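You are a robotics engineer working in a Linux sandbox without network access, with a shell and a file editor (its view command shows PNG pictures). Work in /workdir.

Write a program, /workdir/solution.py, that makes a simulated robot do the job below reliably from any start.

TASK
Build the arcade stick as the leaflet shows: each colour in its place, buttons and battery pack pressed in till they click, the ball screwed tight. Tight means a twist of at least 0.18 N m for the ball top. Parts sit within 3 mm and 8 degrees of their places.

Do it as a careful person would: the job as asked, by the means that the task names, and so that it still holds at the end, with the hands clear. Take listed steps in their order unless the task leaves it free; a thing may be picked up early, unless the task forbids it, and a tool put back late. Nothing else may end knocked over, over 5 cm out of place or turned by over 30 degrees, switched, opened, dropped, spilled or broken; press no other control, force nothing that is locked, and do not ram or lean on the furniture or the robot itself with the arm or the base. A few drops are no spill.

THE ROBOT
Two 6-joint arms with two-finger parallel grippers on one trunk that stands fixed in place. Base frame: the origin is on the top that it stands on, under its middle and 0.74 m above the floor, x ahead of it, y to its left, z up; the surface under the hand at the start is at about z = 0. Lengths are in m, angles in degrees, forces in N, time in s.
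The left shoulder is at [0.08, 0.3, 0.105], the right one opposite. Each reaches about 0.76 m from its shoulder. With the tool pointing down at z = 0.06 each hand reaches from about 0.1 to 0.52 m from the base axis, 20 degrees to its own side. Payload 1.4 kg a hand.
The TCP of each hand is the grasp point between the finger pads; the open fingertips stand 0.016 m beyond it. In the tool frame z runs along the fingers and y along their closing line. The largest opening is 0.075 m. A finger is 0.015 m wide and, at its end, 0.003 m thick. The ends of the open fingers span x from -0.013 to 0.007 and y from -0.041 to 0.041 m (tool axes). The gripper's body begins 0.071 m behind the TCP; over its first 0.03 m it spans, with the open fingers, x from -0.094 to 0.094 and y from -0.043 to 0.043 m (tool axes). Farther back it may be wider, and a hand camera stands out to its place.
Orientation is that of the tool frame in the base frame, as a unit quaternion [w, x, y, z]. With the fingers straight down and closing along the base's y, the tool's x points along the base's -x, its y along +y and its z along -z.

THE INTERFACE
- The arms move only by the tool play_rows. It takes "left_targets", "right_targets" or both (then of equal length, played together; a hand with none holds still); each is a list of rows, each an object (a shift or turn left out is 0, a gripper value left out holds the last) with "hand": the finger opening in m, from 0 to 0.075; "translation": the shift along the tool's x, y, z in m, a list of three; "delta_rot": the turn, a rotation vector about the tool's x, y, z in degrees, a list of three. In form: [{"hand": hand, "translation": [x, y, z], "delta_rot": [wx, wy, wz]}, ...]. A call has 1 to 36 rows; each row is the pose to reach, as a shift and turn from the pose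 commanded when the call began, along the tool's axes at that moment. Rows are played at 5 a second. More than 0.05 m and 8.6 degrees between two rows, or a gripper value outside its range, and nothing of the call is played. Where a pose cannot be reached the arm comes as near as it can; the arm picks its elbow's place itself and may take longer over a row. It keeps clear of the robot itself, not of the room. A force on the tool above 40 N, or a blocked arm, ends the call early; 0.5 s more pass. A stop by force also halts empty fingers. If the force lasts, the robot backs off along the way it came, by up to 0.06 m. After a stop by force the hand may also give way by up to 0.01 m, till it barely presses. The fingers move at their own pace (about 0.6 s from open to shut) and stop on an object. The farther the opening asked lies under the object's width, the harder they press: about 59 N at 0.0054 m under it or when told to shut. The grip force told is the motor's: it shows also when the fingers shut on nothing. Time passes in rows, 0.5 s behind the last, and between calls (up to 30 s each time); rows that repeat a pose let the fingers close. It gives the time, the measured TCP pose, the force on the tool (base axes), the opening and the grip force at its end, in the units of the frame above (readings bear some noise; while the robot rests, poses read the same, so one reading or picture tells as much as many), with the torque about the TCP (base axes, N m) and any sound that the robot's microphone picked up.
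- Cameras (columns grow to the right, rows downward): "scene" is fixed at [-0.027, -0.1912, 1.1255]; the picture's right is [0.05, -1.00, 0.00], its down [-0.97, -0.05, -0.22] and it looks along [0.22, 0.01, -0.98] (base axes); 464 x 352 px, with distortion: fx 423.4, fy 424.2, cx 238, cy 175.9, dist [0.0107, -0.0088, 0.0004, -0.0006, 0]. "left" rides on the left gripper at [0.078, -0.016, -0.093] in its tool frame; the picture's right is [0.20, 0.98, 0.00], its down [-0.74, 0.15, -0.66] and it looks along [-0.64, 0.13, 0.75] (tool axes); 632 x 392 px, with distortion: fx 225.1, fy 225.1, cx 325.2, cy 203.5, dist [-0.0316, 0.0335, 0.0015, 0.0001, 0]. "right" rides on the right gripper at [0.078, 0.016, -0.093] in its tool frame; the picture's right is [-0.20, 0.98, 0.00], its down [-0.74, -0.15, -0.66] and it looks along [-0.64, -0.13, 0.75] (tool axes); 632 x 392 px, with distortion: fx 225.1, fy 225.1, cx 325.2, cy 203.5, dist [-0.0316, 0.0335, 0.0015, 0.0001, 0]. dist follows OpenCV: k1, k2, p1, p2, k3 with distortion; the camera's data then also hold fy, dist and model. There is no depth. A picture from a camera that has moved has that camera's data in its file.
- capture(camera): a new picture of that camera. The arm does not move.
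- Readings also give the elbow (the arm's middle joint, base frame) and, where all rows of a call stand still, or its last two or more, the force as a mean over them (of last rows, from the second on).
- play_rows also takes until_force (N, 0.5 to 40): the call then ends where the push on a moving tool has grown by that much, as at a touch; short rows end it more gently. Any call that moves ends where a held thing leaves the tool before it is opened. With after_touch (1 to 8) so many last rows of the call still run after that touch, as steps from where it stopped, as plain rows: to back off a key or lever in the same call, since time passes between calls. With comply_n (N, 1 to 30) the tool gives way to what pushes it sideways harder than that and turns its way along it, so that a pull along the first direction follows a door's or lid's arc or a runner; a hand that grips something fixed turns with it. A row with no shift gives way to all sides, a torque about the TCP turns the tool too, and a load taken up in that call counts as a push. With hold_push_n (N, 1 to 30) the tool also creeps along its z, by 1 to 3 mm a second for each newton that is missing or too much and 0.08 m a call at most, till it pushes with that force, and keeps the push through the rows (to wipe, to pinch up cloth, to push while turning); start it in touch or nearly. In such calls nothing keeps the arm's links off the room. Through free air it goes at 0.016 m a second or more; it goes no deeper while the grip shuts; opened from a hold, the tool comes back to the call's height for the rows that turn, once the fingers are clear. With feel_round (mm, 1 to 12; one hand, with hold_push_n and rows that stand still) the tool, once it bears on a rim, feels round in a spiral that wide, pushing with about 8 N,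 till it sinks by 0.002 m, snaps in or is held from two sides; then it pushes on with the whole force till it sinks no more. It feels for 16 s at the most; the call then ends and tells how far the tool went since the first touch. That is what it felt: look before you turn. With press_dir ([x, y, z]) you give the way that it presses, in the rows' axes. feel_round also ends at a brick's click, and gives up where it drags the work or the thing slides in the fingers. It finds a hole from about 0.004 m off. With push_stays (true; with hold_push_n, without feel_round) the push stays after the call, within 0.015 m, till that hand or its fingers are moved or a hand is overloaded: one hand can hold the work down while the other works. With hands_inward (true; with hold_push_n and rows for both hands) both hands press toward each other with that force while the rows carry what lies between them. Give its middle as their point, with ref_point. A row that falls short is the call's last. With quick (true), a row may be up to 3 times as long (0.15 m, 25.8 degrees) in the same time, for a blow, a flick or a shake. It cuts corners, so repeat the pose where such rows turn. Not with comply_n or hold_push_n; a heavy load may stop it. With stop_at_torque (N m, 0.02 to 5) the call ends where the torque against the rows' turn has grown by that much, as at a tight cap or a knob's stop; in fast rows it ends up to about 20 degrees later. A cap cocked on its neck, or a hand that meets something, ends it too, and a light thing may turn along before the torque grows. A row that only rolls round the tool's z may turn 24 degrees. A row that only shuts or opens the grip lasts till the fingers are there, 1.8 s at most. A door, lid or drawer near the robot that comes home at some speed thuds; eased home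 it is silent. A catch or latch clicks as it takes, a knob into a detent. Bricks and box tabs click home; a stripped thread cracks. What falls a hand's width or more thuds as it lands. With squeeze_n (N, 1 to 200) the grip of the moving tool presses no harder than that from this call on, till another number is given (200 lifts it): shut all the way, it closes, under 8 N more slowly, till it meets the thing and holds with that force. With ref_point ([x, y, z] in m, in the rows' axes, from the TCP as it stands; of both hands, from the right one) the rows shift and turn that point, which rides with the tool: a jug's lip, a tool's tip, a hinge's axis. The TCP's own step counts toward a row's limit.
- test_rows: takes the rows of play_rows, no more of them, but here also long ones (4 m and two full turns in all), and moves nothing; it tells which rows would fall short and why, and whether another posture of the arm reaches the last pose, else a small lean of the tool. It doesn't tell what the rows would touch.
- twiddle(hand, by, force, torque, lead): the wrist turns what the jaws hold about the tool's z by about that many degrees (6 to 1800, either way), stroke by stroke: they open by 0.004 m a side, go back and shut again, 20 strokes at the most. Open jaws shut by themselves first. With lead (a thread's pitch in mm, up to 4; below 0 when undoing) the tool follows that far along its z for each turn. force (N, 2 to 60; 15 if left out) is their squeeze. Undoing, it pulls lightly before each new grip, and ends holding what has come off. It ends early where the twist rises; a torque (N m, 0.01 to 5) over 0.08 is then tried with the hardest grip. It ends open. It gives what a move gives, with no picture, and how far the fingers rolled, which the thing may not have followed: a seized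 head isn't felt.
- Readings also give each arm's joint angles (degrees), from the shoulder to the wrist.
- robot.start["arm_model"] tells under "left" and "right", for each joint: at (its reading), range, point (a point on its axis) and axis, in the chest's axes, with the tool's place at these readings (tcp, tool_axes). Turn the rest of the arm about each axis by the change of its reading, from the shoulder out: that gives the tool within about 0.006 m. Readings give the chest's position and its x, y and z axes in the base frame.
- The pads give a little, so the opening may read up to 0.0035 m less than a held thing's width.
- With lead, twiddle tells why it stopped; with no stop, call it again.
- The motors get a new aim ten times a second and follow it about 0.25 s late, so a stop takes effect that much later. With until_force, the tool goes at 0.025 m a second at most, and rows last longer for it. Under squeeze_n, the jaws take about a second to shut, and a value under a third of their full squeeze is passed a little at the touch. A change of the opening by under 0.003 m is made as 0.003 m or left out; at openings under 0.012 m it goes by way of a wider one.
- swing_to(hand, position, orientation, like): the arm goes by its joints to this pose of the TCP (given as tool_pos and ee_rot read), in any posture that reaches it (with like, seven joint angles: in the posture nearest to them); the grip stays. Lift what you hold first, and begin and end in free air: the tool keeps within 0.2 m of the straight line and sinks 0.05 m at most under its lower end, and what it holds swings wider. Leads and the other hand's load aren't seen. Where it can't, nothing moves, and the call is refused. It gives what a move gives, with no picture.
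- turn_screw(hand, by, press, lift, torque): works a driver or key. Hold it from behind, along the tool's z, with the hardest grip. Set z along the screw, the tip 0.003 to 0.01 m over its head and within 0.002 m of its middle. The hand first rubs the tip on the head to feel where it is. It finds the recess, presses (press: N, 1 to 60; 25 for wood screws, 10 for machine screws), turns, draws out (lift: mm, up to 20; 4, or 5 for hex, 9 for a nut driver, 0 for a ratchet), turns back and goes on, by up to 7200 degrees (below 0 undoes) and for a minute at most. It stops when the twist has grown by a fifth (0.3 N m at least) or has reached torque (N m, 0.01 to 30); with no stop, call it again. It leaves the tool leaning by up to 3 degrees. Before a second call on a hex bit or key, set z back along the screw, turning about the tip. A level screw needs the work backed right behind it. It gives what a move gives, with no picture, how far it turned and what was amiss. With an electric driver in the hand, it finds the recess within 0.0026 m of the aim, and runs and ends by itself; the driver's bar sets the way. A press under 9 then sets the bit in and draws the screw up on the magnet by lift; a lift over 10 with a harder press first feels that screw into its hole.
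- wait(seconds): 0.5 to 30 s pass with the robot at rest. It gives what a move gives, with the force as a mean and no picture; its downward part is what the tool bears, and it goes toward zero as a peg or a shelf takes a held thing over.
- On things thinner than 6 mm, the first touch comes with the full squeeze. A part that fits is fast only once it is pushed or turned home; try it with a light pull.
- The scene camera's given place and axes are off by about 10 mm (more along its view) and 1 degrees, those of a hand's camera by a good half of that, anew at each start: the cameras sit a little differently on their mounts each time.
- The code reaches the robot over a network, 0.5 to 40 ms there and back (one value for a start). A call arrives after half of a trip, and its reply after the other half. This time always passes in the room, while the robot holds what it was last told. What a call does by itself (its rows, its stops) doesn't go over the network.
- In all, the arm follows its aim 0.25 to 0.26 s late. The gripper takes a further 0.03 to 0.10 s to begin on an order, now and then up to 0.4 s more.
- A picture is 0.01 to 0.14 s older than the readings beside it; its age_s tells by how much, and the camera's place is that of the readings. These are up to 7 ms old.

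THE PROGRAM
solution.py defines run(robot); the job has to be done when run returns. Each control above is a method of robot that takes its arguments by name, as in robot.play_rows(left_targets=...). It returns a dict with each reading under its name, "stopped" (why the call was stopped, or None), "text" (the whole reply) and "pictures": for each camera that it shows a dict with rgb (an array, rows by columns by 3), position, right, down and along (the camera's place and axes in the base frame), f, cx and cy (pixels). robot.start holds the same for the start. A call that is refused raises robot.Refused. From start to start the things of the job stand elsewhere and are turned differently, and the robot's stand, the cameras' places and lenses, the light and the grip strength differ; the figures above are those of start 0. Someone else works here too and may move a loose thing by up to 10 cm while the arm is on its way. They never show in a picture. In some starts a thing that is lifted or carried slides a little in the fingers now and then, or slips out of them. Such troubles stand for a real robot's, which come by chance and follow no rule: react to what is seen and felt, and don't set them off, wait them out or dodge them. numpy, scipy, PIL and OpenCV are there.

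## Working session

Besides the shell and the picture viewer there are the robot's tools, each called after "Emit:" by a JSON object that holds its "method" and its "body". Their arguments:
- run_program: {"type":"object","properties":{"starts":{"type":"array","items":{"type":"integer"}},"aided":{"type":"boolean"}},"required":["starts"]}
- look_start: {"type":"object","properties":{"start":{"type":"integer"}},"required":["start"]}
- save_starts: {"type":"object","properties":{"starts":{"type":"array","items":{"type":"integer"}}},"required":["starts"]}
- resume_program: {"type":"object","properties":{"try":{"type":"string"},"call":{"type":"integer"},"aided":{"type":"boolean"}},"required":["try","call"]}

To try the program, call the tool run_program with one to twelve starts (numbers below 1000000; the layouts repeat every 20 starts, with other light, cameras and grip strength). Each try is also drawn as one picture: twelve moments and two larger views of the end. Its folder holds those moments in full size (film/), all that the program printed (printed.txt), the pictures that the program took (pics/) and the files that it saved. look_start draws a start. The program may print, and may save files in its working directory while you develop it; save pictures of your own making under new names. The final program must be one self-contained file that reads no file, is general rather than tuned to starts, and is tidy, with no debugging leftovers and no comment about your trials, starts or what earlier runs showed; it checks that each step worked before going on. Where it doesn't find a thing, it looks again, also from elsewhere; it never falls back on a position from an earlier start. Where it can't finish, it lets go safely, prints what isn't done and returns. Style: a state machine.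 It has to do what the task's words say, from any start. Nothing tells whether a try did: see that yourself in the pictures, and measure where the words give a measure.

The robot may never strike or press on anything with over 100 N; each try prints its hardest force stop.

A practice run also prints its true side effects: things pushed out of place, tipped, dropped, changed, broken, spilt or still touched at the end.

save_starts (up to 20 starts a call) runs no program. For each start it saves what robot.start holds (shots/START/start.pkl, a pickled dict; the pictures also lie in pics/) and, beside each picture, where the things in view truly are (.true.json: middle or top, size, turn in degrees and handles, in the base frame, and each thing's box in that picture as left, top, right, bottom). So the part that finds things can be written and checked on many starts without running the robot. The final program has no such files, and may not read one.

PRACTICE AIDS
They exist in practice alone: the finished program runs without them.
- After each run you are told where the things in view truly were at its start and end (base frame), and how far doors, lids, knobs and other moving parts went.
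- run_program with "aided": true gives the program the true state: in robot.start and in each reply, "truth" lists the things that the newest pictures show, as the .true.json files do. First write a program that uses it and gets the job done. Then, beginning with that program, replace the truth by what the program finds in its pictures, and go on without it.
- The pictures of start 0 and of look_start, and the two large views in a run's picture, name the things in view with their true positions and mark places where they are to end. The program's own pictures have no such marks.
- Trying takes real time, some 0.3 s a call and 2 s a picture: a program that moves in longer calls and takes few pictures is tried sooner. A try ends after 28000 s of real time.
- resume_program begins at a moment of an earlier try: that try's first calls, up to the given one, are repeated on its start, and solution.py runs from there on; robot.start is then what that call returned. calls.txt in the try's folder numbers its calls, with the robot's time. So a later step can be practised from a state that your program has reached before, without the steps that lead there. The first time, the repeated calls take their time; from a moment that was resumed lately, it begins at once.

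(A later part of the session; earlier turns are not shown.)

```bash
cd /workdir && cat src/s4.py src/s5.py
```

```text
# ---------------------------------------------------------------- the arms

PLAY = np.array([0.18, 0.6, 0.5, 0.48, 0.34, 0.3])   # how far friction makes each joint trail its aim
READY = np.array([0, -10, 108, 80, 90, 0.0])
FOLDED = np.array([0, -45, 108, 77, 90, 0.0])
RAISED = np.array([0, -20, 50, 40, 90, 0.0])
TRAVEL_HEIGHT = 0.145 + FLANGE_TO_TCP[2, 3]          # of the flange: what the hand holds clears the shaft
WIDE_OPEN = 75 * MM


class Interrupted(Exception):
    """The robot ended a move early."""


class Arm:
    """One arm. Its joint readings plus the calibrated offsets give the true pose of the tool."""

    def __init__(self, robot, name):
        self.robot, self.name, self.side = robot, name, SIDES[name]
        self.mount = self.sighted_mount = camera_mount(self.side)
        self.base, self.offsets = np.eye(4), np.zeros(6)
        self.wood = self.lens = None
        self.elbow_room = 0.06      # how far the elbow may swing out sideways
        self.read(robot.start)
        self.aim, self.heading = self.q, np.zeros(6)

    def read(self, reply):
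        pose = shift(*reply[self.name + "_tool_pos"])
        pose[:3, :3] = Rotation.from_quat(np.roll(reply[self.name + "_ee_rot"], -1)).as_matrix()
        self.q, self.opening = inverse(self.side, pose), reply[self.name + "_opening"]
        self.push, self.twist = reply[self.name + "_ft_force"][2], reply[self.name + "_wrist_torque"][2]
        return reply

    def tool_at(self, q):
        return self.base @ forward(self.side, q + self.offsets)

    def joints_for(self, tool):
        return inverse(self.side, inv(self.base) @ tool) - self.offsets

    def calibrate(self, sightings):
        """Fits the arm's errors to pairs of joint readings and true camera poses; returns the worst miss."""
        def misses(x):
            skew = from_step(np.r_[0, 0, 0, x[9:]]) @ self.sighted_mount
            return np.array([to_step(inv(camera) @ shift(*x[:3]) @ forward(self.side, q + x[3:9]) @ skew) for q, camera in sightings])

        usual = np.array([0.025, 0.025, 0.008, 1.5, 1, 1, 3, 2, 3, 0.5, 0.5, 0.3])
        x = usual * least_squares(lambda z: np.r_[(misses(z * usual) / ([MM] * 3 + [0.25] * 3)).ravel(), z], np.zeros(12), loss="soft_l1", f_scale=2).x
        worst = np.linalg.norm(misses(x)[:, :3], axis=1).max()
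        self.base, self.offsets, self.mount = shift(*x[:3]), x[3:9], from_step(np.r_[0, 0, 0, x[9:]]) @ self.sighted_mount
        return worst

    @property
    def tool(self):
        return self.tool_at(self.q)

    def rows(self, path, **extra):
        back = inv(forward(self.side, self.aim))
        steps = [to_step(back @ forward(self.side, q)) for q in path]
        for before, step in zip(steps, steps[1:]):
            if np.linalg.norm(step[3:] - before[3:]) > 180:
                step[3:] *= 1 - 360 / np.linalg.norm(step[3:])
        return {self.name + "_targets": [dict(translation=step[:3].tolist(), delta_rot=step[3:].tolist(), **extra) for step in steps]}

    def anchor(self):
        """Sets the aim to where the arm is, after a call that has moved the aim by itself."""
        pose = forward(self.side, self.q)
        self.aim, self.heading = self.q, np.zeros(6)
        try:
            self.read(self.robot.swing_to(hand=self.name, position=pose[:3, 3].tolist(), like=np.insert(self.q, 2, 0).tolist(),
                                          orientation=np.roll(Rotation.from_matrix(pose[:3, :3]).as_quat(), 1).tolist()))
        except self.robot.Refused:
            pass

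    def play(self, aims, hand=None, **options):
        """Plays joint aims and returns the text of the replies."""
        spaced = []
        for before, aim in zip([self.aim] + aims, aims):
            step = to_step(inv(forward(self.side, before)) @ forward(self.side, aim))
            count = 1 + int(max(np.linalg.norm(step[:3]) / 0.042, np.linalg.norm(step[3:]) / 7.5))
            spaced += list(np.linspace(before, aim, count + 1)[1:])
        text = ""
        for chunk in np.array_split(np.array(spaced), 1 + (len(spaced) - 1) // 36):
            rows = self.rows(chunk) if hand is None else self.rows(chunk, hand=float(hand))
            reply = self.read(self.robot.play_rows(**rows, **options))
            self.aim, text = chunk[-1], text + reply["text"]
            if reply["stopped"] or "short by" in reply["text"]:
                self.anchor()
                raise Interrupted(reply["stopped"] or "a row fell short")
        return text

    def follow(self, path, hand=None, **options):
        """Goes through joint readings, each joint's aim leading by what friction holds it back."""
        slack = PLAY * np.where(self.heading == 0, 1, 2.5)
        lead, last, aims = np.clip(self.aim - self.q, -slack, slack), self.q, []
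        for q in path:
            moving = np.abs(q - last) > np.where((q - last) * self.heading > 0, 0.03, 0.09)
            way = np.where(moving, np.sign(q - last), self.heading)
            lead = np.where(moving & ((way != self.heading) | (lead * way < 0.4 * PLAY)), way * PLAY, lead)
            last, self.heading = np.where(moving, q, last), way
            aims.append(np.clip(last + lead, JOINT_LOW, JOINT_HIGH))
        return self.play(aims + aims[-1:], hand, **options)

    def line(self, tool, pace=0.012):
        """Joint readings along the straight way to a pose."""
        start = self.tool
        step = to_step(inv(start) @ tool)
        count = 1 + int(max(np.linalg.norm(step[:3]) / pace, np.linalg.norm(step[3:]) / 4))
        return [self.joints_for(start @ from_step(step * (i + 1) / count)) for i in range(count)]

    def glide(self, tool, hand=None, pace=0.012, **options):
        return self.follow(self.line(tool, pace), hand, **options)

    def settle(self, tool, within=0.8 * MM, tries=7):
        """Goes to a pose in free air and corrects what friction leaves."""
        for _ in range(tries):
            error = self.tool[:3, 3] - tool[:3, 3]
            if np.hypot(*error[:2]) < within and abs(error[2]) < 1.3 * within and np.linalg.norm(to_step(inv(tool) @ self.tool)[3:]) < 1.2:
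                return
            self.glide(tool)

    def touch(self, tool, beyond=8 * MM):
        """Lowers the hand to a pose and aims past it, so that it rests lightly on what it meets."""
        text = self.glide(shift(z=-beyond) @ tool, pace=0.005)
        self.heading = np.zeros(6)
        return text

    def feel(self, tool, height):
        """Lowers the hand till it rests on something, expected with the fingertips at a height; returns their height."""
        for _ in range(3):
            self.touch(with_tips_at(tool, height))
            if tip_height(self.tool) > height - 4 * MM:
                break
            height = tip_height(self.tool)
        return tip_height(self.tool)

    def bear_down(self, step):
        """Lowers the aim of a hand that rests on something."""
        self.heading = np.zeros(6)
        return self.play([self.joints_for(shift(z=-step * share) @ self.tool_at(self.aim)) for share in (0.33, 0.67, 1, 1)])

    def stir(self, radius):
        """Takes the aim of a hand that rests on something round a widening spiral and back to its middle."""
        middle = self.tool_at(self.aim)
        spiral = [turn("z", angle) @ shift(radius * min(1, angle / 360)) for angle in range(30, 750, 30)]
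        return self.play([self.joints_for(shift(*point[:3, 3]) @ middle) for point in spiral] + [self.aim] * 2)

    def relax(self):
        """Takes the push off the hand without moving it."""
        self.heading = np.zeros(6)
        self.play([self.q] * 2)

    def rise(self, height):
        """Lifts the hand straight up, leaning it where the wrist's range ends."""
        start = self.tool
        poses = [shift(z=z) @ start for z in np.linspace(0, height, 2 + int(height / 0.012))[1:]]
        return self.follow([self.eased(pose) for pose in poses])

    def eased(self, tool):
        return eased_joints(self.side, stance_of(self.side, inv(self.base) @ tool)) - self.offsets

    def grip(self, opening, **options):
        self.play([self.aim] * 2, opening, **options)

    def way_to(self, q, via=None):
        """Joint readings for a trip: up, across round the arm's own foot and the mast, and down."""
        first, last = (stance_of(self.side, forward(self.side, end + self.offsets)) for end in (self.q, q))
        tops = [np.r_[end[:2], max(end[2], TRAVEL_HEIGHT - self.base[2, 3]), end[3:]] for end in (first, last)]
        if via is not None:
            tops[1:1] = [np.r_[via, top[2:]] for top in tops]
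        stops, path = [first] + tops + [last], []
        for a, b in zip(stops, stops[1:]):
            length = max(np.linalg.norm(b[:3] - a[:3]) / 0.026, np.abs(b[3:] - a[3:]).max() / 5)
            for share in (1 - np.cos(np.linspace(0, np.pi, 3 + int(length))[1:])) / 2 if length > 0.05 else ():
                stance = a + share * (b - a)
                for centre, berth in ((foot(self.side)[:2, 3], 0.2), (np.zeros(2), 0.17)):
                    ends = [min(berth, np.linalg.norm(end[:2] - centre)) for end in (a, b)]
                    away = stance[:2] - centre
                    stance[:2] = centre + away * max(1, (ends[0] + share * (ends[1] - ends[0])) / np.linalg.norm(away))
                path.append(eased_joints(self.side, stance) - self.offsets)
        return path + [q]

    def allows(self, q):
        """Whether joint readings are in range, keep the elbow from swinging out sideways and the arm off the mast."""
        _, elbow, _, flange, _ = links(self.side, q)
        start = foot(self.side)[:2, 3]
        way = flange[:2, 3] - start
        mast = np.linalg.norm(start + way * np.clip(-(start @ way) / (way @ way), 0, 1))
        return joint_room(q) > 0 and mast > 0.075 and (q[0] < 0 or self.side * (start[1] - elbow[1, 3]) < self.elbow_room)

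    def passes(self, path):
        """Whether the robot finds a path in reach and clear of itself."""
        if not all(self.allows(q) for q in path):
            return False
        path = path[::-1][::1 + len(path) // 30][::-1]
        try:
            return "fall short" not in self.robot.test_rows(**self.rows(path))["text"]
        except self.robot.Refused:
            return False

    def body(self):
        """Convex pieces round the links and the gripper."""
        frames = self.base @ np.array(links(self.side, self.q + self.offsets))
        cube = np.array(list(itertools.product((-0.045, 0.045), repeat=3)))
        joints = [foot(self.side) @ shift(z=-0.06)] + list(frames[:-1])
        pieces = [np.vstack([carry(a, cube), carry(b, cube)]) for a, b in zip(joints, joints[1:])]
        return pieces + [carry(frames[-1], piece) for piece in fingers(self.opening) + [PALM, CAMERA]]

    def fold(self, q):
        if np.abs(self.q - q).max() > 3:
            self.follow(list(np.linspace(self.q, q, 9)[1:]))

    def underside(self, q, opening):
        """Points on the lower faces of the hand and of the wrist's motor at joint readings."""
        _, _, wrist, _, tool = links(self.side, q + self.offsets)
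        return np.vstack([carry(self.base @ tool, hand_points(round(opening, 3))), carry(self.base @ wrist, WRIST_MOTOR)])

    def find_camera(self):
        """Finds where the camera sits on the hand from the look of the fingers; returns whether they were made out."""
        views = []
        for opening in (75, 55, 35, 15):
            self.grip(opening * MM)
            views.append((self.look(), self.opening))
        fit = fit_mount(self.side, views)
        self.mount = self.sighted_mount = inv(fit.pose)
        self.lens = views[-1][0]
        hand = self.lens.covered([carry(fit.pose, piece) for piece in fingers(self.opening) + [PALM]])
        self.lens.hidden = cv2.dilate(np.pad(hand[1:-1, 1:-1], 1, constant_values=1), disc(20))
        return fit.share > 0.7

    def look(self):
        view = View(self.robot.capture(camera=self.name)["pictures"][self.name], self.wood)
        view.pose = self.tool @ self.mount
        view.hidden = view.covered([carry(inv(self.mount), piece) for piece in fingers(self.opening) + [PALM]], 2)
        return view


# ---------------------------------------------------------------- the room

class Room:
    """A map of the table: for each cell, a height above which it has been seen to be free."""
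    CELL, CORNER, SHAPE, TALL = 0.005, np.array([-0.2, -0.95]), (190, 380), 0.4

    def __init__(self):
        self.cells = np.moveaxis(np.indices(self.SHAPE), 0, 2) * self.CELL + self.CORNER
        self.heights = np.full(self.SHAPE, self.TALL, np.float32)

    def level(self, height):
        return np.dstack([self.cells, np.full(self.SHAPE, height)]).astype(np.float32)

    def carve(self, view, free, farthest, lowest=0.0):
        """Lowers the map to the rays of the pixels that are marked as free."""
        free = cv2.erode(free.astype(np.uint8), disc(1))
        for height in np.arange(lowest, 0.17, 0.02):
            points = carry(inv(view.pose).astype(np.float32), self.level(height))
            near = (points[..., 2] > 0.03) & (np.linalg.norm(points, axis=2) < farthest) & (self.heights > height)
            self.heights[near] = np.where(sample(free, view.pixels(points[near]), 0), height, self.heights[near])

    def breadth(self, side):
        """How far the bare table has been seen to reach to a side."""
        return np.percentile(-side * self.cells[self.heights == 0][:, 1], 99.5)

    def tops(self):
        """The heights, with what stands free far ahead taken to lean back, as the leaflet does."""
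        tall = cv2.morphologyEx((self.heights > 0.17).astype(np.uint8), cv2.MORPH_CLOSE, disc(2))
        table = self.heights == 0
        between = np.maximum.accumulate(table, 1) & np.maximum.accumulate(table[:, ::-1], 1)[:, ::-1]
        leaning = (tall > 0) & between & (self.cells[..., 0] > 0.3)
        slope = np.minimum(0.02 + 2 * self.CELL * np.cumsum(leaning, 0), 0.28)
        return np.where(leaning, slope, self.heights).astype(np.float32)

    def stamp(self, heights, corners, height):
        """Sets the cells under a convex thing to its height."""
        hull = cv2.convexHull(((corners[:, :2] - self.CORNER) / self.CELL)[:, ::-1].astype(np.float32))
        cv2.fillConvexPoly(heights, np.round(hull * 16).astype(np.int32), float(height), shift=4)

    def at(self, heights, points):
        return sample(heights, ((points[..., :2] - self.CORNER) / self.CELL)[..., ::-1], self.TALL)


def find_case(view, room):
    """Rough pose of the case in the scene camera's view: a dark panel with wood round it."""
    dark = (view.rgb[..., 1] < 0.75) & (view.rgb[..., 2] > 1.3 * view.rgb[..., 1])
    evidence = np.where(view.colours["wood"], -1, np.where(dark, 1, -0.5)) * (view.hidden == 0)
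    plan = sample(evidence.astype(np.float32), view.project(room.level(PANEL_HEIGHT)), 0)
    offsets = (np.moveaxis(np.indices((81, 81)), 0, 2) - 40) * room.CELL
    best = (-np.inf, None)
    for yaw in range(-180, 0, 3):
        beyond = (np.abs(offsets @ turn("z", yaw)[:2, :2]) - PANEL[:, :2].max(0)).max(2)
        score = cv2.filter2D(plan, -1, (beyond < 0).astype(np.float32) - ((beyond >= 0) & (beyond < 0.025)))
        score[(room.cells[..., 0] < 0.12) | (room.cells[..., 0] > 0.5)] = -np.inf
        cell = np.unravel_index(score.argmax(), score.shape)
        if score[cell] > best[0]:
            best = score[cell], shift(*room.cells[cell], PANEL_HEIGHT) @ turn("z", yaw)
    return best[1]


class Clearance:
    """Tells how badly points of an arm crowd what stands on the table."""
    RINGS = ((-9, 3000), (-5, 1500), (-2, 1000), (1, 1000), (2, 200), (4, 30), (7, 4))   # cells of margin and their weight

    def __init__(self, room, heights):
        self.room, self.heights = room, heights
        self.maps = [((cv2.dilate if cells > 0 else cv2.erode)(heights, disc(abs(cells))), weight) for cells, weight in self.RINGS]

    def free(self, points, radius):
        """Whether the table is bare within a radius of each point."""
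        return self.room.at(cv2.dilate(self.heights, disc(round(radius / Room.CELL))), points) < 0.002

    def cost(self, points):
        """A cost for each set of points; above 1 they come within a centimetre of something."""
        points = np.asarray(points)
        total = np.zeros(len(points))
        for heights, weight in self.maps:
            tops = self.room.at(heights, points)
            depths = np.where(tops > 0.002, np.clip(tops + 0.004 - points[..., 2], 0, 0.012), 0)
            total += weight * (depths.max(1) + 0.1 * depths.sum(1))
        return total
```

```bash
cd /workdir && cat src/s6.py src/s7.py
```

```text
class Bench:
    """The arms and what is known of the table."""

    def __init__(self, robot):
        self.robot = robot
        self.arms = [Arm(robot, name) for name in SIDES]
        self.parts = [Part(*step) for step in LEAFLET]
        self.room = Room()
        self.case = None
        self.things = []      # sightings of loose parts
        self.spots = self.room.level(0.015)[::4, ::4].reshape(-1, 3).astype(float)
        self.interest = np.zeros(len(self.spots))
        self.busy = None      # the arm that isn't parked

    def overview(self, picture=None):
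        """Finds the case and the bare table in a picture of the scene camera; returns how far the case has moved."""
        if picture is None:
            self.park()
            for arm in self.arms:
                arm.fold(FOLDED)
        view = View(picture or self.robot.capture(camera="scene")["pictures"]["scene"])
        view.hidden = view.covered([carry(inv(view.pose), piece) for arm in self.arms for piece in arm.body()], 2)
        self.room.carve(view, view.table(), 2)
        rough = find_case(view, self.room)
        fit = fit_outline([(view, case_model(self.parts))], inv(view.pose) @ rough, [0.02, 0.02, 1e-4, 0.01, 0.01, 4], (8, 5, 3, 2))
        before, self.case = self.case, level(view.pose @ fit.pose, PANEL_HEIGHT)
        print("overview", mm(self.case[:2, 3]), round(yaw_of(self.case), 1), fit.hits, round(fit.share, 2))  #D
        return np.inf if before is None else np.abs(carry(before, PANEL) - carry(self.case, PANEL)).max()

    def clearance(self, but=None, shaft=True):
        heights = self.room.tops()
        self.room.stamp(heights, carry(self.case, CASE_BODY), PANEL_HEIGHT)
        standing = [(thing.kind, thing.pose) for thing in self.things if thing is not but]
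        standing += [(part.kind, self.case @ part.home) for part in self.parts if part.placed and (shaft or part.kind in HOLES)]
        for kind, pose in standing:
            self.room.stamp(heights, carry(pose, np.vstack(kind.pieces)), pose[2, 3] + kind.height)
        if shaft:
            self.room.stamp(heights, carry(self.case, SHAFT_BODY), PANEL_HEIGHT + SHAFT_LENGTH)
        return Clearance(self.room, heights)

    def park(self):
        if self.busy:
            self.travel(self.busy, READY)
            self.busy.fold(FOLDED)
            self.busy = None

    def call_up(self, arm):
        """Gets an arm ready, the other one raised out of its way."""
        self.park()
        self.arms[arm is self.arms[0]].fold(RAISED)
        arm.fold(READY)
        self.busy = arm

    def travel(self, arm, q, hand=None):
        """Takes an arm to joint readings by the clearest of a few ways, the other arm parked."""
        if self.busy is not arm:
            self.call_up(arm)
        clearance, opening = self.clearance(), max(arm.opening, hand or 0)
        azimuths = arm.side * np.array([arm.q[0], q[0], (arm.q[0] + q[0]) / 2, 0])
        vias = [None] + [(foot(arm.side) @ turn("z", azimuth) @ shift(0.26))[:2, 3] for azimuth in azimuths]
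        ways = [arm.way_to(q, via=via) for via in vias]
        costs = [clearance.cost([arm.underside(step, opening) for step in way]).max() + 0.1 * len(way) for way in ways]
        for index in np.argsort(costs):
            if arm.passes(ways[index]):
                return arm.follow(ways[index], hand)
        raise Interrupted("no clear way")

    def vantages(self, arm):
        """Joint readings from which a hand's camera can look over the table."""
        stances = [np.r_[(foot(arm.side) @ turn("z", azimuth) @ shift(out))[:2, 3], TRAVEL_HEIGHT, 180, 0, roll]
                   for azimuth in range(-90, 76, 15) for out in (0.2, 0.28, 0.36, 0.42) for roll in range(-105, 106, 35)]
        joints = [eased_joints(arm.side, stance) - arm.offsets for stance in stances]
        joints = np.array([q for q in joints if arm.allows(q) and arm.tool_at(q)[0, 3] > 0.08])
        return joints[self.clearance().cost([arm.underside(q, arm.opening) for q in joints]) < 0.1]

    def in_sight(self, arm, q, points):
        """How well the hand's camera would see each point from joint readings, from 0 to 1."""
        camera = arm.tool_at(q) @ arm.mount
        local = carry(inv(camera), points)
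        seen = sample(arm.lens.hidden, arm.lens.pixels(local), 1) == 0
        return (seen & ~self.behind_case(camera, points)) * np.clip((0.42 - np.linalg.norm(local, axis=1)) / 0.15, 0, 1)

    def on_case(self, points, margin=0.0):
        return (np.abs(carry(inv(self.case), points)[:, :2]) < PANEL[:, :2].max(0) + margin).all(1)

    def behind_case(self, camera, points, margin=0.0):
        share = (PANEL_HEIGHT - points[:, 2:]) / (camera[2, 3] - points[:, 2:])
        return (share[:, 0] > 0.01) & self.on_case(points + share * (camera[:3, 3] - points), margin)

    def landmarks(self):
        """Points on the panel's rim and at its holes."""
        return carry(self.case, np.vstack([loop(PANEL, 0.02, DARK)[:, 0]] + [[np.r_[part.home[:2, 3], 0]] * 3 for part in self.parts]))

    def visit(self, arm, vantages, gains):
        """Looks from the best of some vantages that the arm can get to."""
        for index in np.argsort(gains)[::-1][:6]:
            try:
                self.travel(arm, vantages[index], 15 * MM)
                return arm.look()
            except Interrupted:
                continue
        return None

    def calibrate(self, arm):
        """Learns an arm's errors from views of the case; returns the views, or none if they disagree."""
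        views, sightings = [], []
        while len(views) < 8 and len(sightings) < 4:
            vantages, landmarks = self.vantages(arm), self.landmarks()
            novelty = [np.prod([min(1, 0.2 + np.abs(q - used) @ [1, 1, 0, 0, 0, 0.6] / 70) for used, _ in views]) for q in vantages]
            view = self.visit(arm, vantages, np.array([self.in_sight(arm, q, landmarks).sum() for q in vantages]) * novelty)
            if view is None:
                break
            views.append((arm.q, view))
            fit = fit_case(view, self.parts, self.case, wide=True)
            if fit.hits > 130 and fit.share > 0.75:
                sightings.append((arm.q, self.case @ inv(fit.pose)))
                worst = arm.calibrate(sightings)
        if len(sightings) < 2 or worst > 5 * MM:
            return []
        arm.wood = np.median([view.wood for _, view in views], axis=0)
        for q, view in views:
            view.pose = arm.tool_at(q) @ arm.mount
        return views

    def take_in(self, arm, q, view):
        """Brings the list of loose parts and the map up to date with a hand's view."""
        camera = inv(view.pose)
        self.things = [thing for thing in self.things if not is_gone(view, thing)]
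        wanted = {(part.kind, part.colour) for part in self.parts if not part.placed}
        case = view.covered([carry(camera @ self.case, CASE_BODY)], 2) > 0
        for rivals in detect(view, wanted, case):
            same = [thing for thing in self.things if apart(thing.pose, rivals[0].pose) < 0.02 and family(thing.colour) == family(rivals[0].colour)]
            if same:
                same[0].add(rivals)
            else:
                self.things.append(Thing(rivals))
        known = view.covered([carry(camera @ thing.pose, piece) for thing in self.things for piece in thing.kind.pieces], 7)
        self.room.carve(view, view.table() | ((known > 0) & (view.hidden == 0)), 0.5)
        self.interest *= 1 - 0.7 * self.in_sight(arm, q, self.spots)

    def wonder(self, near=None):
        """Marks where loose parts may lie: round a place, or anywhere within reach."""
        reach = np.min([np.linalg.norm(self.spots[:, :2] - foot(side)[:2, 3], axis=1) for side in SIDES.values()], axis=0)
        possible = (reach > 0.05) & (reach < 0.55) & (self.spots[:, 0] > 0) & ~self.on_case(self.spots)
        centre, spread = (self.case, 0.45) if near is None else (near, 0.12)
        distance = np.linalg.norm(self.spots[:, :2] - centre[:2, 3], axis=1)
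        self.interest = possible * (0.03 + 1 / (1 + (distance / spread) ** 6))

    def explore(self, arms):
        """Takes the view that shows most of what is of interest; returns whether there was one."""
        offers = []
        for arm in arms:
            vantages = self.vantages(arm)
            gains = np.array([self.in_sight(arm, q, self.spots) @ self.interest for q in vantages])
            offers.append((gains.max(initial=0) * (1.5 if arm is self.busy else 1), arm, vantages, gains))
        _, arm, vantages, gains = max(offers, key=lambda offer: offer[0])
        view = self.visit(arm, vantages, gains)
        if view is not None:
            self.take_in(arm, arm.q, view)
        return view is not None

    def find(self, part, likeness=0.999):
        """The thing that is most like a part, or None."""
        return max((thing for thing in self.things if thing.likeness(part) >= likeness),
                   key=lambda thing: (thing.likeness(part), thing.worth), default=None)

    def locate(self, view, part, place, span):
        """Pose of a loose part near a place in a hand's view, or None."""
        if self.behind_case(view.pose, place[None, :3, 3], part.kind.radius)[0]:
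            view.hidden |= view.covered([carry(inv(view.pose) @ self.case, CASE_BODY)], 3)
        return locate(view, part.kind, part.colour, place, span)

    def sight_case(self, view):
        """Corrects the pose of the case by a hand's view; returns whether it was made out."""
        for wide in (False, True):
            fit = fit_case(view, self.parts, self.case, wide)
            print("   case", mm(to_step(inv(self.case) @ view.pose @ fit.pose)), fit.hits, round(fit.share, 2), mm(fit.doubt)[:3])  #D
            if fit.hits > 70 and fit.share > 0.7:
                self.case = view.pose @ fit.pose
                return True
        return False


# ---------------------------------------------------------------- planning

TILTS = (0, 10, -10, 20, -20, 30, -30)
HOVER = 0.055        # of the fingertips above the table, for a look at a part
BERTH = 14 * MM      # by which the fingers open wider than a part to take it
RELEASE = 8 * MM     # and to let it go
CROWDED = 120        # a cost at which the hand would meet something


@dataclass
class Stance:
    """A way to hold a part that stands at a place; the lower the cost, the better."""
    cost: float
    arm: Arm
    place: np.ndarray
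    poses: list          # of the tool, highest first
    checked: bool = None


@dataclass
class Plan:
    arm: Arm
    grasp: np.ndarray
    source: np.ndarray
    target: np.ndarray   # in the case's frame, or on the table for a part that has to be taken up anew
    relay: bool = False


class Planner:
    """Chooses the arm and the way of holding a part."""

    def __init__(self, bench):
        self.bench = bench

    def stances(self, arm, places, grasp, heights, opening, clearance, worth=None):
        """The stances, best first, with the fingertips going between two heights."""
        found = []
        for place in places:
            poses = [with_tips_at(place @ grasp, height) for height in heights]
            joints = [arm.joints_for(pose) for pose in poses]
            room = min(joint_room(q) for q in joints)
            if room > 2 and all(arm.allows(q) for q in joints):
                cost = clearance.cost([arm.underside(q, opening) for q in joints]).max() + max(0, 8 - room) + abs(joints[-1][5]) / 100
                cost += 5 * max(0, 0.17 - apart(forward(arm.side, joints[-1]), foot(arm.side))) * abs(abs(joints[-1][5]) - 35)
                found.append(Stance(cost + (worth(arm, joints[-1], place) if worth else 0), arm, place, poses))
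        return sorted(found, key=lambda stance: stance.cost)

    def on_table(self, arm, kind, places, tilt, clearance):
        def blocked(arm, q, place):
            return 4 * self.bench.behind_case(arm.tool_at(q) @ arm.mount, place[None, :3, 3] + [0, 0, kind.waist / 2], 0.01)[0]

        return self.stances(arm, places, kind.grasp(tilt), (HOVER, 0), kind.width + BERTH, clearance, blocked)

    def on_panel(self, arm, part, tilt, clearance):
        kind, case, landmarks = part.kind, self.bench.case, self.bench.landmarks()

        def blind(arm, q, place):
            return 12 * max(0, 0.5 - self.bench.in_sight(arm, q, landmarks).mean())

        heights = (case @ part.entry)[2, 3] + kind.tips + 0.012, max((case @ part.home)[2, 3] + kind.tips, PANEL_HEIGHT + 0.005)
        places = kind.turned(level(case @ part.home, 0))
        return self.stances(arm, places, kind.grasp(tilt), heights, kind.width + RELEASE, clearance, blind)

    def first_in_reach(self, stances):
        """The best of the stances that the robot finds clear of itself, with some room round it."""
        for stance in stances[:10]:
            if stance.checked is None and stance.cost < CROWDED:
                arm, lowest = stance.arm, stance.poses[-1]
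                if arm is not self.bench.busy:
                    self.bench.call_up(arm)
                inward = (foot(arm.side) - forward(arm.side, arm.joints_for(lowest)))[:3, 3] * [1, 1, 0]
                poses = stance.poses + [shift(*0.006 * inward / np.linalg.norm(inward) - [0, 0, 0.01]) @ lowest]
                joints = [arm.joints_for(pose) for pose in poses]
                wide = READY + [joints[0][0], 0, 0, 0, 0, joints[0][5]]
                stance.checked = arm.passes([READY, wide] + joints)
            if stance.checked:
                return stance
        return None

    def plan(self, part, thing):
        """The cheapest way to get a part home, or nearer to it; None if there is none."""
        bench, kind = self.bench, part.kind
        table, panel = bench.clearance(but=thing), bench.clearance(shaft=kind in HOLES)
        offers, takes = [], []
        for tilt in TILTS:
            for arm in bench.arms:
                picks = self.on_table(arm, kind, kind.turned(level(thing.pose, 0)), tilt, table)
                fits = self.on_panel(arm, part, tilt, panel) if picks and (kind is not BALL or tilt == 0) else []
                extra = abs(tilt) * (0.6 if kind is COVER else 0.3) + (arm is not bench.busy)
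                if picks:
                    takes.append((picks[0].cost + extra, tilt, picks))
                if fits:
                    offers.append((picks[0].cost + fits[0].cost + extra, tilt, picks, fits))
            if tilt == 0 and any(cost < 6 and self.usable(picks, fits) for cost, _, picks, fits in offers):
                break
        best_take = min((take[0] for take in takes), default=0)
        for cost, tilt, picks, fits in sorted(offers, key=lambda offer: offer[0]):
            if picks[0].cost < best_take + 25 and self.usable(picks, fits):
                pick, fit = self.first_in_reach(picks), self.first_in_reach(fits)
                print("  plan", pick.arm.name, "tilt", tilt, "costs %.1f %.1f" % (pick.cost, fit.cost), "yaws %.0f %.0f" % (yaw_of(pick.place), yaw_of(fit.place)))  #D
                target = part.home @ turn("z", yaw_of(fit.place) - yaw_of(bench.case))
                return Plan(pick.arm, kind.grasp(tilt), pick.place, target)
        for _, tilt, picks in sorted(takes, key=lambda take: take[0]):
            pick = self.first_in_reach(picks)
            spot = pick and self.relay_spot(pick.arm, part, tilt, table, panel)
            if spot:
                print("  relay", pick.arm.name, "tilt", tilt, "costs %.1f %.1f" % (pick.cost, spot.cost), spot.place[:2, 3])  #D
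                return Plan(pick.arm, kind.grasp(tilt), pick.place, spot.place, relay=True)
        return None

    def usable(self, *choices):
        return all(self.first_in_reach(stances) for stances in choices)

    def relay_spot(self, giver, part, tilt, table, panel):
        """A stance for setting a part down on free table, from where an arm can take it home."""
        bench, kind = self.bench, part.kind
        spots = bench.spots[table.free(bench.spots, kind.radius + 0.02) & (bench.spots[:, 0] > 0.08)]
        offers = []
        for taker in bench.arms:
            fits = [(lean, self.on_panel(taker, part, lean, panel)) for lean in (TILTS[:3] if kind is not BALL else (0,))]
            lean = next((lean for lean, stances in fits if stances), None)
            if lean is None:
                continue
            reaches = [np.linalg.norm(spots[:, :2] - foot(arm.side)[:2, 3], axis=1) for arm in (giver, taker)]
            awkward = np.maximum(np.abs(reaches[0] - 0.3 - 0.002 * max(tilt, 0)), np.abs(reaches[1] - 0.3))
            for spot in spots[np.argsort(awkward)[:36:2]]:
                places = [shift(*spot[:2]) @ turn("z", yaw) for yaw in range(0, 360, 20)]
                for drop in self.on_table(giver, kind, places, tilt, table)[:3 if kind is PACK else 1]:
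                    picks = self.on_table(taker, kind, kind.turned(drop.place) if kind is PACK else places, lean, table)
                    if picks:
                        offers.append((drop.cost + picks[0].cost + abs(lean), drop, picks))
        return next((drop for _, drop, picks in sorted(offers, key=lambda offer: offer[0])[:10] if self.usable([drop], picks)), None)
```

```bash
cd /workdir && cat src/s8.py src/dev.py src/x4.py; cat ed.py dl.py; cat fails.py seg.sh pics.py
```

```text
# ---------------------------------------------------------------- the job

CARRYING_GRIP = 20   # N


class Job:
    """The state machine: each state is a method that returns the next one, or None at the end."""
    MOST_FAILURES = 7

    def __init__(self, robot):
        self.robot, self.bench = robot, Bench(robot)
        self.planner = Planner(self.bench)
        self.part = self.thing = self.plan = None
        self.place = None       # of the part on the table, or where it was last known to be
        self.held = None        # its pose in the tool frame while a hand has it
        self.gripped = 0.0      # the opening of that hand

    def run(self):
        state = self.prepare
        while state:
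            print(state.__name__.upper(), self.part.name if state.__name__ == "think" else "", self.robot.n)  #D
            try:
                state = state()
            except (Interrupted, self.robot.Refused) as trouble:
                state = self.failed(self.recover, trouble)

    @property
    def arm(self):
        return self.plan.arm

    def failed(self, then, why):
        """Counts a setback against the present part and names the state to go on with."""
        print("!! FAILED", why)  #D
        if self.part is None:
            return None
        self.part.failures += 1
        return then if self.part.failures <= self.MOST_FAILURES else self.give_up

    def prepare(self):
        bench = self.bench
        bench.overview(self.robot.start["pictures"]["scene"])
        for arm in bench.arms:
            arm.follow(arm.way_to(READY))
            arm.fold(FOLDED)
            arm.find_camera()
        bench.overview()
        for arm in bench.arms:
            arm.elbow_room = max(arm.elbow_room, bench.room.breadth(arm.side) - 0.3 - 0.075)
        print("elbow room", [arm.elbow_room for arm in bench.arms])  #D
        bench.wonder()
        return self.calibrate

    def calibrate(self):
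        """Ties each arm to the case, which must not have moved meanwhile."""
        bench = self.bench
        for arm in bench.arms:
            for _ in range(3):
                views = bench.calibrate(arm)
                case = bench.case
                if bench.overview() < 6 * MM and views:
                    bench.case = case
                    break
            print("cal", arm.name, len(views), mm(arm.base[:3, 3]), arm.offsets)  #D
            for q, view in views:
                bench.take_in(arm, q, view)
        return self.survey

    def survey(self):
        bench = self.bench
        for _ in range(4):
            if all(bench.find(part) for part in bench.parts) or not bench.explore(bench.arms):
                break
        return self.choose

    def choose(self):
        """Takes the next step of the leaflet; what goes on the shaft needs what lies under it."""
        for part in self.bench.parts:
            if not part.done and part.failures <= self.MOST_FAILURES:
                self.part, self.place = part, None
                return self.think
            if not part.done and part.kind not in HOLES:
                break
        return self.finish

    def think(self):
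        self.thing = self.bench.find(self.part, 0.8)
        if self.thing is None:
            return self.search
        self.place = self.thing.pose
        self.plan = self.planner.plan(self.part, self.thing)
        if self.plan is None:
            self.bench.wonder(self.place)
            self.bench.explore(self.bench.arms)
            return self.failed(self.think, "no way to take it")
        return self.approach

    def search(self):
        """Looks round where the part last was, then everywhere."""
        for near, views in ((self.place, 4), (None, 10)):
            self.bench.wonder(near)
            for _ in range(views):
                self.bench.explore(self.bench.arms)
                if self.bench.find(self.part):
                    return self.think
        self.part.failures += 3
        return self.failed(self.search, "not found")

    def forget(self):
        self.bench.things = [thing for thing in self.bench.things if thing is not self.thing]

    def approach(self):
        """Hovers over the part and makes sure that it is there."""
        bench, arm, plan, kind = self.bench, self.arm, self.plan, self.part.kind
        bench.travel(arm, arm.joints_for(with_tips_at(plan.source @ plan.grasp, HOVER)), kind.width + BERTH)
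        view = arm.look()
        bench.take_in(arm, arm.q, view)
        if self.thing not in bench.things or self.thing.likeness(self.part) < 1:
            self.thing.votes[kind, self.part.colour] *= 0.7
            return self.failed(self.think, "not where it was")
        place = bench.locate(view, self.part, plan.source, 14 * MM)
        if place is None:
            self.forget()
            return self.failed(self.think, "not made out")
        self.place = self.thing.pose = place
        return self.straddle

    def straddle(self):
        """Lowers the open fingers round the part till they touch the table, which tells its height."""
        bench, arm, grasp, kind = self.bench, self.arm, self.plan.grasp, self.part.kind
        arm.glide(with_tips_at(self.place @ grasp, kind.height + 5 * MM))
        place = bench.locate(arm.look(), self.part, self.place, 6 * MM)
        if place is None:
            return self.failed(self.retreat, "gone from under the hand")
        arm.settle(with_tips_at(place @ grasp, kind.height + 5 * MM), 1.8 * MM)
        table = arm.feel(place @ grasp, 0.0)
        print("   table %.1f push %.1f" % (table / MM, arm.push))  #D
        if table > 7 * MM:
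            return self.failed(self.retreat, "the fingers met something")
        self.place = level(place, table)
        return self.take

    def take(self):
        bench, arm, grasp, kind = self.bench, self.arm, self.plan.grasp, self.part.kind
        arm.settle(self.place @ grasp, 1.2 * MM)
        place = bench.locate(arm.look(), self.part, self.place, 4 * MM)
        if place is None:
            return self.failed(self.retreat, "gone from between the fingers")
        arm.settle(place @ grasp, 2.5 * MM)
        held = inv(arm.tool) @ place
        arm.grip(0, squeeze_n=CARRYING_GRIP)
        print("   take", mm(to_step(grasp @ held)), "opening %.1f" % (arm.opening / MM))  #D
        if not -4 * MM < arm.opening - kind.width < 1.5 * MM:
            arm.grip(kind.width + BERTH)
            return self.failed(self.retreat, "not the width of the part")
        miss = to_step(grasp @ held)
        self.held, self.gripped = inv(grasp) @ from_step(miss * [1, 0, 1, 0, 1, 0]), arm.opening
        self.forget()
        arm.rise(HOVER - kind.tips)
        if not self.has_hold():
            return self.lost
        return self.set_down if self.plan.relay else self.bring

    def has_hold(self):
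        return abs(self.arm.opening - self.gripped) < 2 * MM

    def retreat(self):
        self.arm.rise(max(HOVER - tip_height(self.arm.tool), 0.01))
        return self.think

    def lost(self):
        arm = self.arm
        self.held, self.place = None, arm.tool
        arm.rise(max(0.11 - tip_height(arm.tool), 0.005))
        arm.look()  #D
        self.part.failures += 3
        return self.failed(self.search, "dropped")

    def set_down(self):
        """Stands the part on the table, to be taken up anew."""
        bench, arm, kind, spot = self.bench, self.arm, self.part.kind, self.plan.target
        bench.travel(arm, arm.joints_for(with_tips_at(spot @ inv(self.held), HOVER)))
        if not self.has_hold():
            return self.lost
        arm.feel(spot @ inv(self.held), kind.tips)
        arm.relax()
        arm.grip(kind.width + BERTH)
        self.place, self.held = level(arm.tool @ self.held, 0), None
        bench.things.append(Thing([Sighting(kind, self.part.colour, self.place, 0.5, (arm.tool @ arm.mount)[:3, 3])]))
        return self.failed(self.retreat, "set down")

    def over_home(self, height):
        """Pose of the tool with the part's underside at a height above its hole or the shaft."""
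        part = self.part
        return self.bench.case @ shift(z=(part.entry - part.home)[2, 3] + height) @ self.plan.target @ inv(self.held)

    def look_at_case(self):
        arm, kind = self.arm, self.part.kind
        view = arm.look()
        if self.held is not None:
            fit = fit_outline([(view, part_model(kind))], inv(arm.mount) @ self.held, [0.002, 0.0007, 0.0005, 0.3, 1, 0.5], (5, 3, 2))  #D
            print("   held", mm(to_step(inv(self.held) @ arm.mount @ fit.pose)), fit.hits, round(fit.share, 2))  #D
            view.hidden |= view.covered([carry(inv(arm.mount) @ self.held, piece) for piece in kind.pieces], 4)
        return self.bench.sight_case(view)

    def bring(self):
        """Takes the part over its place, high enough to clear the shaft, and finds the case from there."""
        bench, arm = self.bench, self.arm
        clear = PANEL_HEIGHT + SHAFT_LENGTH + 0.012 - (bench.case @ self.part.entry)[2, 3]
        bench.travel(arm, arm.eased(self.over_home(clear)))
        if not self.has_hold():
            return self.lost
        before = bench.case
        if not self.look_at_case():
            bench.overview()
            return self.failed(self.bring, "the case has moved")
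        return self.align if apart(before, bench.case) < 0.01 else self.failed(self.bring, "the case has shifted")

    def align(self):
        arm = self.arm
        arm.glide(self.over_home(6 * MM))
        if not self.look_at_case():
            return self.failed(self.bring, "the case is not made out")
        arm.settle(self.over_home(4 * MM))
        print("   align", mm(to_step(inv(self.over_home(4 * MM)) @ arm.tool)), self.robot.n)  #D
        return self.insert if self.has_hold() else self.lost

    def insert(self):
        """Lowers the part into its hole or over the shaft; where it catches, feels round for the way in."""
        arm, part = self.arm, self.part
        home = self.bench.case @ self.plan.target @ inv(self.held)
        panel = (self.bench.case @ part.home)[2, 3] + part.kind.sunk
        floor = max(tip_height(home), panel)
        depth = floor - tip_height(self.over_home(0))
        for goal in ([-6 * MM] if depth < -0.02 else []) + [depth]:
            arm.touch(self.over_home(goal), 7 * MM if goal == depth else 0)
            for radius in (3 * MM, 6 * MM, None):
                gap = tip_height(arm.tool) - tip_height(self.over_home(goal))
                print("   insert gap %.1f push %.1f" % (gap / MM, arm.push), mm(to_step(inv(home) @ arm.tool)))  #D
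                if gap < (4.5 if part.kind is BALL else 3.5) * MM:
                    break
                if radius is None:
                    arm.relax()
                    arm.glide(self.over_home(8 * MM))
                    return self.failed(self.align, "it does not go in")
                arm.stir(radius)
        part.placed = True
        return self.screw if part.kind is BALL else self.let_go

    def let_go(self):
        arm, part = self.arm, self.part
        arm.relax()
        arm.grip(part.kind.width + RELEASE)
        self.held = None
        top = (self.bench.case @ part.home)[2, 3] + part.kind.height if part.kind in HOLES else PANEL_HEIGHT + SHAFT_LENGTH
        arm.rise(max(top + 0.012 - tip_height(arm.tool), 0.01))
        if part.kind in HOLES:
            return self.press
        part.done = True
        arm.look()  #D
        return self.choose

    def press(self):
        """Presses on the part's top with the shut fingertips till it clicks."""
        arm, part = self.arm, self.part
        self.look_at_case()
        top = self.bench.case @ self.plan.target @ shift(z=part.kind.height)
        tool = top @ np.block([[self.plan.grasp[:3, :3], np.zeros((3, 1))], [0, 0, 0, 1]])
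        tool = with_tips_at(tool @ shift(z=-TIP), top[2, 3])
        arm.grip(0)
        arm.settle(shift(z=8 * MM) @ tool, 1.5 * MM)
        heard = arm.touch(tool, 6 * MM)
        for _ in range(8):
            gap = tip_height(arm.tool) - top[2, 3]
            print("   press gap %.1f push %.1f" % (gap / MM, arm.push), mm(to_step(inv(tool) @ arm.tool)))  #D
            if "snap" in heard or arm.push > 27 or gap < -5 * MM:
                break
            heard += arm.bear_down(7 * MM)
        arm.relax()
        arm.rise(0.015)
        part.done = "snap" in heard
        return self.choose if part.done else self.failed(self.give_up, "no click")

    def screw(self):
        return self.let_go

    def recover(self):
        """Backs out of a move that was stopped."""
        arm = self.bench.busy
        if self.held is not None and not self.has_hold():
            return self.lost
        if arm:
            arm.rise(max(0.11 - tip_height(arm.tool), 0.005))
        return self.think if self.held is None else self.set_down if self.plan.relay else self.bring

    def give_up(self):
        self.part.failures = self.MOST_FAILURES + 1
        return self.choose

    def finish(self):
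        self.bench.park()
        missing = [part.name for part in self.bench.parts if not part.done]
        print("Not done: " + ", ".join(missing) if missing else "The arcade stick is built.")


def run(robot):
    Job(robot).run()

def mm(x): return np.asarray(x)*([1e3,1e3,1e3,1,1,1] if len(x)==6 else 1e3)
# ================= development harness
import pickle, sys, time, traceback
np.set_printoptions(suppress=True, linewidth=220, precision=2)
LOG=[]
class Proxy:
    def __init__(s,r): s._r=r; s.start=r.start; s.Refused=r.Refused; s.truth=r.start.get('truth'); s.last=r.start; s.n=0; s.npic=0; s.alltruth={}; s.note_truth(r.start)
    def note_truth(s,r):
        for t in r.get('truth') or []: s.alltruth.setdefault(t['name'],[]); s.alltruth[t['name']]=[x for x in s.alltruth[t['name']] if t['name']=='small black button' and np.hypot(x['centre'][0]-t['centre'][0],x['centre'][1]-t['centre'][1])>.01]+[t]
    def __getattr__(s,k):
        f=getattr(s._r,k)
        def call(**kw):
            r=f(**kw); s.n+=1
            e={a:b for a,b in r.items() if a!='pictures'}
            if r.get('pictures'):
                e['pictures']={c:{a:b for a,b in p.items() if a!='rgb'} for c,p in r['pictures'].items()}
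                if k=='capture': s.npic+=1; s.note_truth(r); s.truth=r.get('truth')
            if 'time_s' in r and 'left_opening' in r: s.last=r
            extra=[l for l in r.get('text','').split('\n') if not l.startswith(('left_','right_','chest','time_s')) and 'joints allow' not in l and 'every row is in reach' not in l]
            if extra and k not in('capture','test_rows'): print('   [%d %s]'%(s.n,k),' / '.join(extra)[:420])
            LOG.append(dict(call=k,kw={a:b for a,b in kw.items() if not a.endswith('_targets')},r=e,n=s.n)); return r
        return call
_look=Arm.look
def look(self):
    v=_look(self); v.index=self.robot.npic
    LOG.append(dict(call='look',h=self.name,q=self.q.copy(),aim=self.aim.copy(),opening=self.opening,pose=v.pose.copy(),mount=self.mount.copy(),wood=v.wood,index=v.index,truth=self.robot.truth,who=sys._getframe(1).f_code.co_name,n=self.robot.n)); return v
Arm.look=look
_follow=Arm.follow
def follow(self,path,hand=None,**kw):
    q0,a0=self.q.copy(),self.aim.copy()
    try: return _follow(self,path,hand,**kw)
    finally: LOG.append(dict(call='follow',h=self.name,q0=q0,a0=a0,goal=path[-1],q=self.q.copy(),aim=self.aim.copy(),rows=len(path),who=sys._getframe(2).f_code.co_name,n=self.robot.n))
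Arm.follow=follow
def mm_(x): return np.asarray(x)*([1e3,1e3,1e3,1,1,1] if len(x)==6 else 1e3)
_run=globals().get('experiment') or run
def run(robot):
    so=sys.stdout; sys.stdout=open('out.txt','w',buffering=1); t=time.time(); p=Proxy(robot); LOG.append(dict(call='start',truth=p.truth))
    try: _run(p)
    except Exception: traceback.print_exc(file=sys.stdout)
    finally:
        print('END calls',p.n,'pics',p.npic,'real',round(time.time()-t),'sim',p.last['time_s']); sys.stdout.close(); sys.stdout=so; pickle.dump(LOG,open('log.pkl','wb'))
        print(''.join(open('out.txt').readlines()[-2:])[-300:])
def tr(robot,*names): return [(t['name'][:5],t['centre'],t['yaw'],t['tilt']) for t in robot.last.get('truth') or [] if t['name'] in names]
def screw(self):
    self.arm.grip(0,squeeze_n=200); a=self.arm; R=self.robot; axis=self.bench.case@self.part.home; a.look()
    at=lambda yaw,z: with_tips_at(level(axis,0)@turn('z',0)@turn('z',yaw-yaw_of(axis))@inv(self.held),z)
    yaw=yaw_of(a.tool@self.held); total=0
    for stroke in range(8):
        while joint_room(a.joints_for(at(yaw-15,tip_height(a.tool))))>3:
            z=tip_height(a.tool); a.follow([a.joints_for(at(yaw-d,z-.005)) for d in (4,8,12,15)]); yaw-=15; total+=15
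            print('   turn',total,'lag %.1f'%wrap(yaw_of(a.tool@self.held)-yaw),'z %.1f'%(1e3*tip_height(a.tool)),'T',a.twist,'F',R.last[a.name+'_ft_force'],tr(R,'ball top','arcade stick case'))
            if abs(a.twist)>.45: a.relax(); return self.let_go
        a.relax(); a.grip(.045); z=tip_height(a.tool); path=[]
        while joint_room(a.joints_for(at(yaw+6,z)))>6: yaw+=6; path.append(a.joints_for(at(yaw,z)))
        if not path: break
        a.follow(path); a.settle(at(yaw,z)); a.look(); a.grip(0,squeeze_n=200); print('   regrip',a.opening,tr(R,'ball top'))
    return self.let_go
Job.screw=screw
def sub(f,a,b):
    f='/workdir/src/'+f+'.py'; s=open(f).read(); assert a in s,(f,a); open(f,'w').write(s.replace(a,b))
def between(f,a,b,new):
    f='/workdir/src/'+f+'.py'; s=open(f).read(); i=s.index(a); j=s.index(b,i+1) if b else len(s); open(f,'w').write(s[:i]+new+s[j:])
from S import *
from show import *
import glob
np.set_printoptions(suppress=True,linewidth=220,precision=2)
def mm(x): return np.asarray(x)*([1e3,1e3,1e3,1,1,1] if len(x)==6 else 1e3)
class Run:
    def __init__(s,run,st):
        s.dir=f'runs/{run:03d}_start{st}'; s.L=pickle.load(open(s.dir+'/log.pkl','rb')); s.st=st
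        s.caps=[e for e in s.L if e['call']=='capture']; s.files=sorted((f for f in glob.glob(s.dir+'/pics/*.png') if not f.split('/')[-1].startswith('000')),key=lambda f:int(f.split('/')[-1].split('_')[0]))
        s.looks=[e for e in s.L if e['call']=='look']; s.truth={}
        for e in s.caps:
            for t in e['r'].get('truth') or []: s.truth[(t['name'],)+((tuple(np.round(t['centre'][:2],2)),) if 'small' in t['name'] else ())]=t
    def pic(s,index):
        e=s.caps[index-1]; p=dict(e['r']['pictures'][e['kw']['camera']]); p['rgb']=cv2.imread(s.files[index-1])[...,::-1].copy(); return p
    def view(s,e,mount=None):
        v=View(s.pic(e['index'])); v.pose=e['pose'].copy(); m=e['mount'] if mount is None else mount
        v.hidden=v.covered([carry(inv(m),p) for p in fingers(e['opening'])+[PALM]],2); return v
def runs(run): return [Run(run,int(d.split('start')[-1])) for d in sorted(glob.glob(f'runs/{run:03d}_start*'))]
def img(v): return (v.rgb*v.wood).clip(0,255).astype('u1')
class FakeRobot:
    def __init__(s,st): s.start=pickle.load(open(f'shots/{st%20}/start.pkl','rb'))
def survey_views(r):
    """calibrated views of a run of x1, in the true frame"""
    c=r.truth[('arcade stick case',)]; case=shift(*c['centre'][:2],.048)@turn('z',c['yaw']); F={e['index']:e['fit'] for e in r.L if e['call']=='casefit'}; out=[]
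    for h in SIDES:
        E=[e for e in r.looks if e['h']==h and e['index'] in F]; G=[e for e in E if F[e['index']]['hits']>150 and F[e['index']]['share']>.8]
        if len(G)<2: continue
        a=Arm(FakeRobot(r.st),h); a.mount=E[0]['mount']; a.calibrate([(e['q'],case@inv(F[e['index']]['pose'])) for e in G[:4]])
        for e in E:
            v=r.view(e); v.pose=a.tool_at(e['q'])@a.mount; v.h=h; v.e=e; out.append(v)
    return out,case
def tname(n):
    if 'arcade button' in n: return n.split()[0],BIG_BUTTON
    return {'dust cover':('white',COVER),'lever sleeve':('grey',SLEEVE),'small black button':('black',SMALL_BUTTON),'battery pack':('teal',PACK),'ball top':('red',BALL)}.get(n,(None,None))
def truths(r): return [(t['name'],*tname(t['name']),shift(*t['centre'][:2])@turn('z',t['yaw'])) for t in r.truth.values() if tname(t['name'])[0]]
def zoom(v,pose,pieces,half=45,s=5,draw=True,gain=1.5,raw=None):
    c=v.pixels(carry(pose,np.vstack(pieces)).mean(0)); x,y=np.round(c).astype(int).clip(0,[631,391])
    im=(np.pad(img(v) if raw is None else raw,((half,half),(half,half),(0,0)))[y:y+2*half,x:x+2*half]/255.)**(1/gain)*255
    im=cv2.resize(im.astype('u1'),None,fx=s,fy=s,interpolation=cv2.INTER_CUBIC)
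    if draw:
        _,px,_=in_picture(v,pose,np.vstack([silhouette(pose,p,.001,DARK) for p in pieces]),pieces)
        for p in px: cv2.circle(im,tuple(np.round((p-[x-half,y-half]+.5)*s-.5).astype(int)),1,(0,255,255),-1)
    return flip(im)
import re
def states(r):
    """call number -> (state, part)"""
    out=[];part=''
    for l in open(r.dir+'/out.txt'):
        m=re.match(r'([A-Z_]+) (.*?) ?(\d+)$',l)
        if m and m[1]!="END":
            if m[1]=='THINK': part=m[2]
            out.append((int(m[3]),m[1],part))
    return out
def tagged(r):
    S=states(r)
    for e in r.looks:
        s=[x for x in S if x[0]<e['n']][-1]; e['state'],e['part']=s[1],s[2]
    return r.looks
PART={p[0]:Part(*p) for p in LEAFLET}
def crop(v,e,w=60,h=50,s=2.5,gain=1.6):
    c=v.pixels(carry(inv(e['mount']),np.array([0,0,.002]))).round().astype(int)
    im=(img(v)[c[1]-h:c[1]+h,c[0]-w:c[0]+w]/255.)**(1/gain)*255
    return flip(cv2.resize(im.astype('u1'),None,fx=s,fy=s,interpolation=cv2.INTER_CUBIC))

TN={'battery pack':'battery pack','dust cover':'dust cover','sleeve':'lever sleeve','ball top':'ball top','select button':'small black button','start button':'small black button'}
def reply(r,n): return [e for e in r.L if e.get('n')==n and 'r' in e][0]['r']
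def tcase(T):
    c=[t for t in T if t['name']=='arcade stick case'][0]; return shift(*c['centre'][:2],.046)@turn('z',c['yaw'])
def tpart(T,name):
    c=[t for t in T if t['name']==TN.get(name,name.replace(' button',' arcade button'))]
    return max(c,key=lambda t:t['centre'][2]) if c else None
import sys,glob,re,itertools
run=int(sys.argv[1])
for d in sorted(glob.glob(f'runs/{run:03d}_start*'),key=lambda d:int(d.split('start')[-1])):
    if len(sys.argv)>2 and d.split('start')[-1] not in sys.argv[2:]: continue
    part='';n='';ev=[]
    for l in open(d+'/out.txt'):
        m=re.match(r'([A-Z_]+) (.*?) ?(\d+)$',l)
        if m:
            n=m[3]
            if m[1]=='THINK': part=m[2].split()[0]
        if l.startswith('!!'): ev.append((part,l[10:].strip()[:48],n))
        elif l.startswith('Trace'): ev.append((part,'TRACEBACK',n))
        elif 'heard' in l and not re.search(r'heard: (snap|click)$',l.strip()): ev.append((part,re.search(r'heard: [^/]*',l)[0].strip(),n))
    out=[]
    for k,g in itertools.groupby(ev,key=lambda e:e[:2]):
        g=list(g); out.append(f'{k[0]}:{k[1]}'+(f' x{len(g)}' if len(g)>1 else '')+f'@{g[0][2]}')
    print(d.split('start')[-1],'|',' | '.join(out))
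#!/bin/bash
# seg.sh run start from to : part of out.txt between call numbers
python - "$@" <<'P'
import sys,re
run,st,a,b=sys.argv[1:5]; a=int(a); b=int(b); n=0
for l in open(f'/workdir/runs/{int(run):03d}_start{st}/out.txt'):
    m=re.match(r'([A-Z_]+) (.*?) ?(\d+)$',l)
    if m: n=int(m[3])
    if a<=n<=b: print(l.rstrip()[:int(sys.argv[5]) if len(sys.argv)>5 else 170])
P
from dl import *
import sys
# pics.py run st:n st:n ...   (first look at or after call n)
run=int(sys.argv[1]); ims=[]; R={}
for a in sys.argv[2:]:
    st,n=map(int,a.split(':')); r=R.setdefault(st,None) or Run(run,st); R[st]=r; tagged(r)
    e=[e for e in r.looks if e['n']>=n][0]; im=flip(((img(r.view(e))/255.)**(1/1.25)*255).astype('u1')); cv2.putText(im,f"{st}:{e['n']} {e['h']} {e['state']} {e['part']}",(5,15),0,.5,(0,255,255)); ims.append(im)
grid(ims,2,'v/a.png')
```

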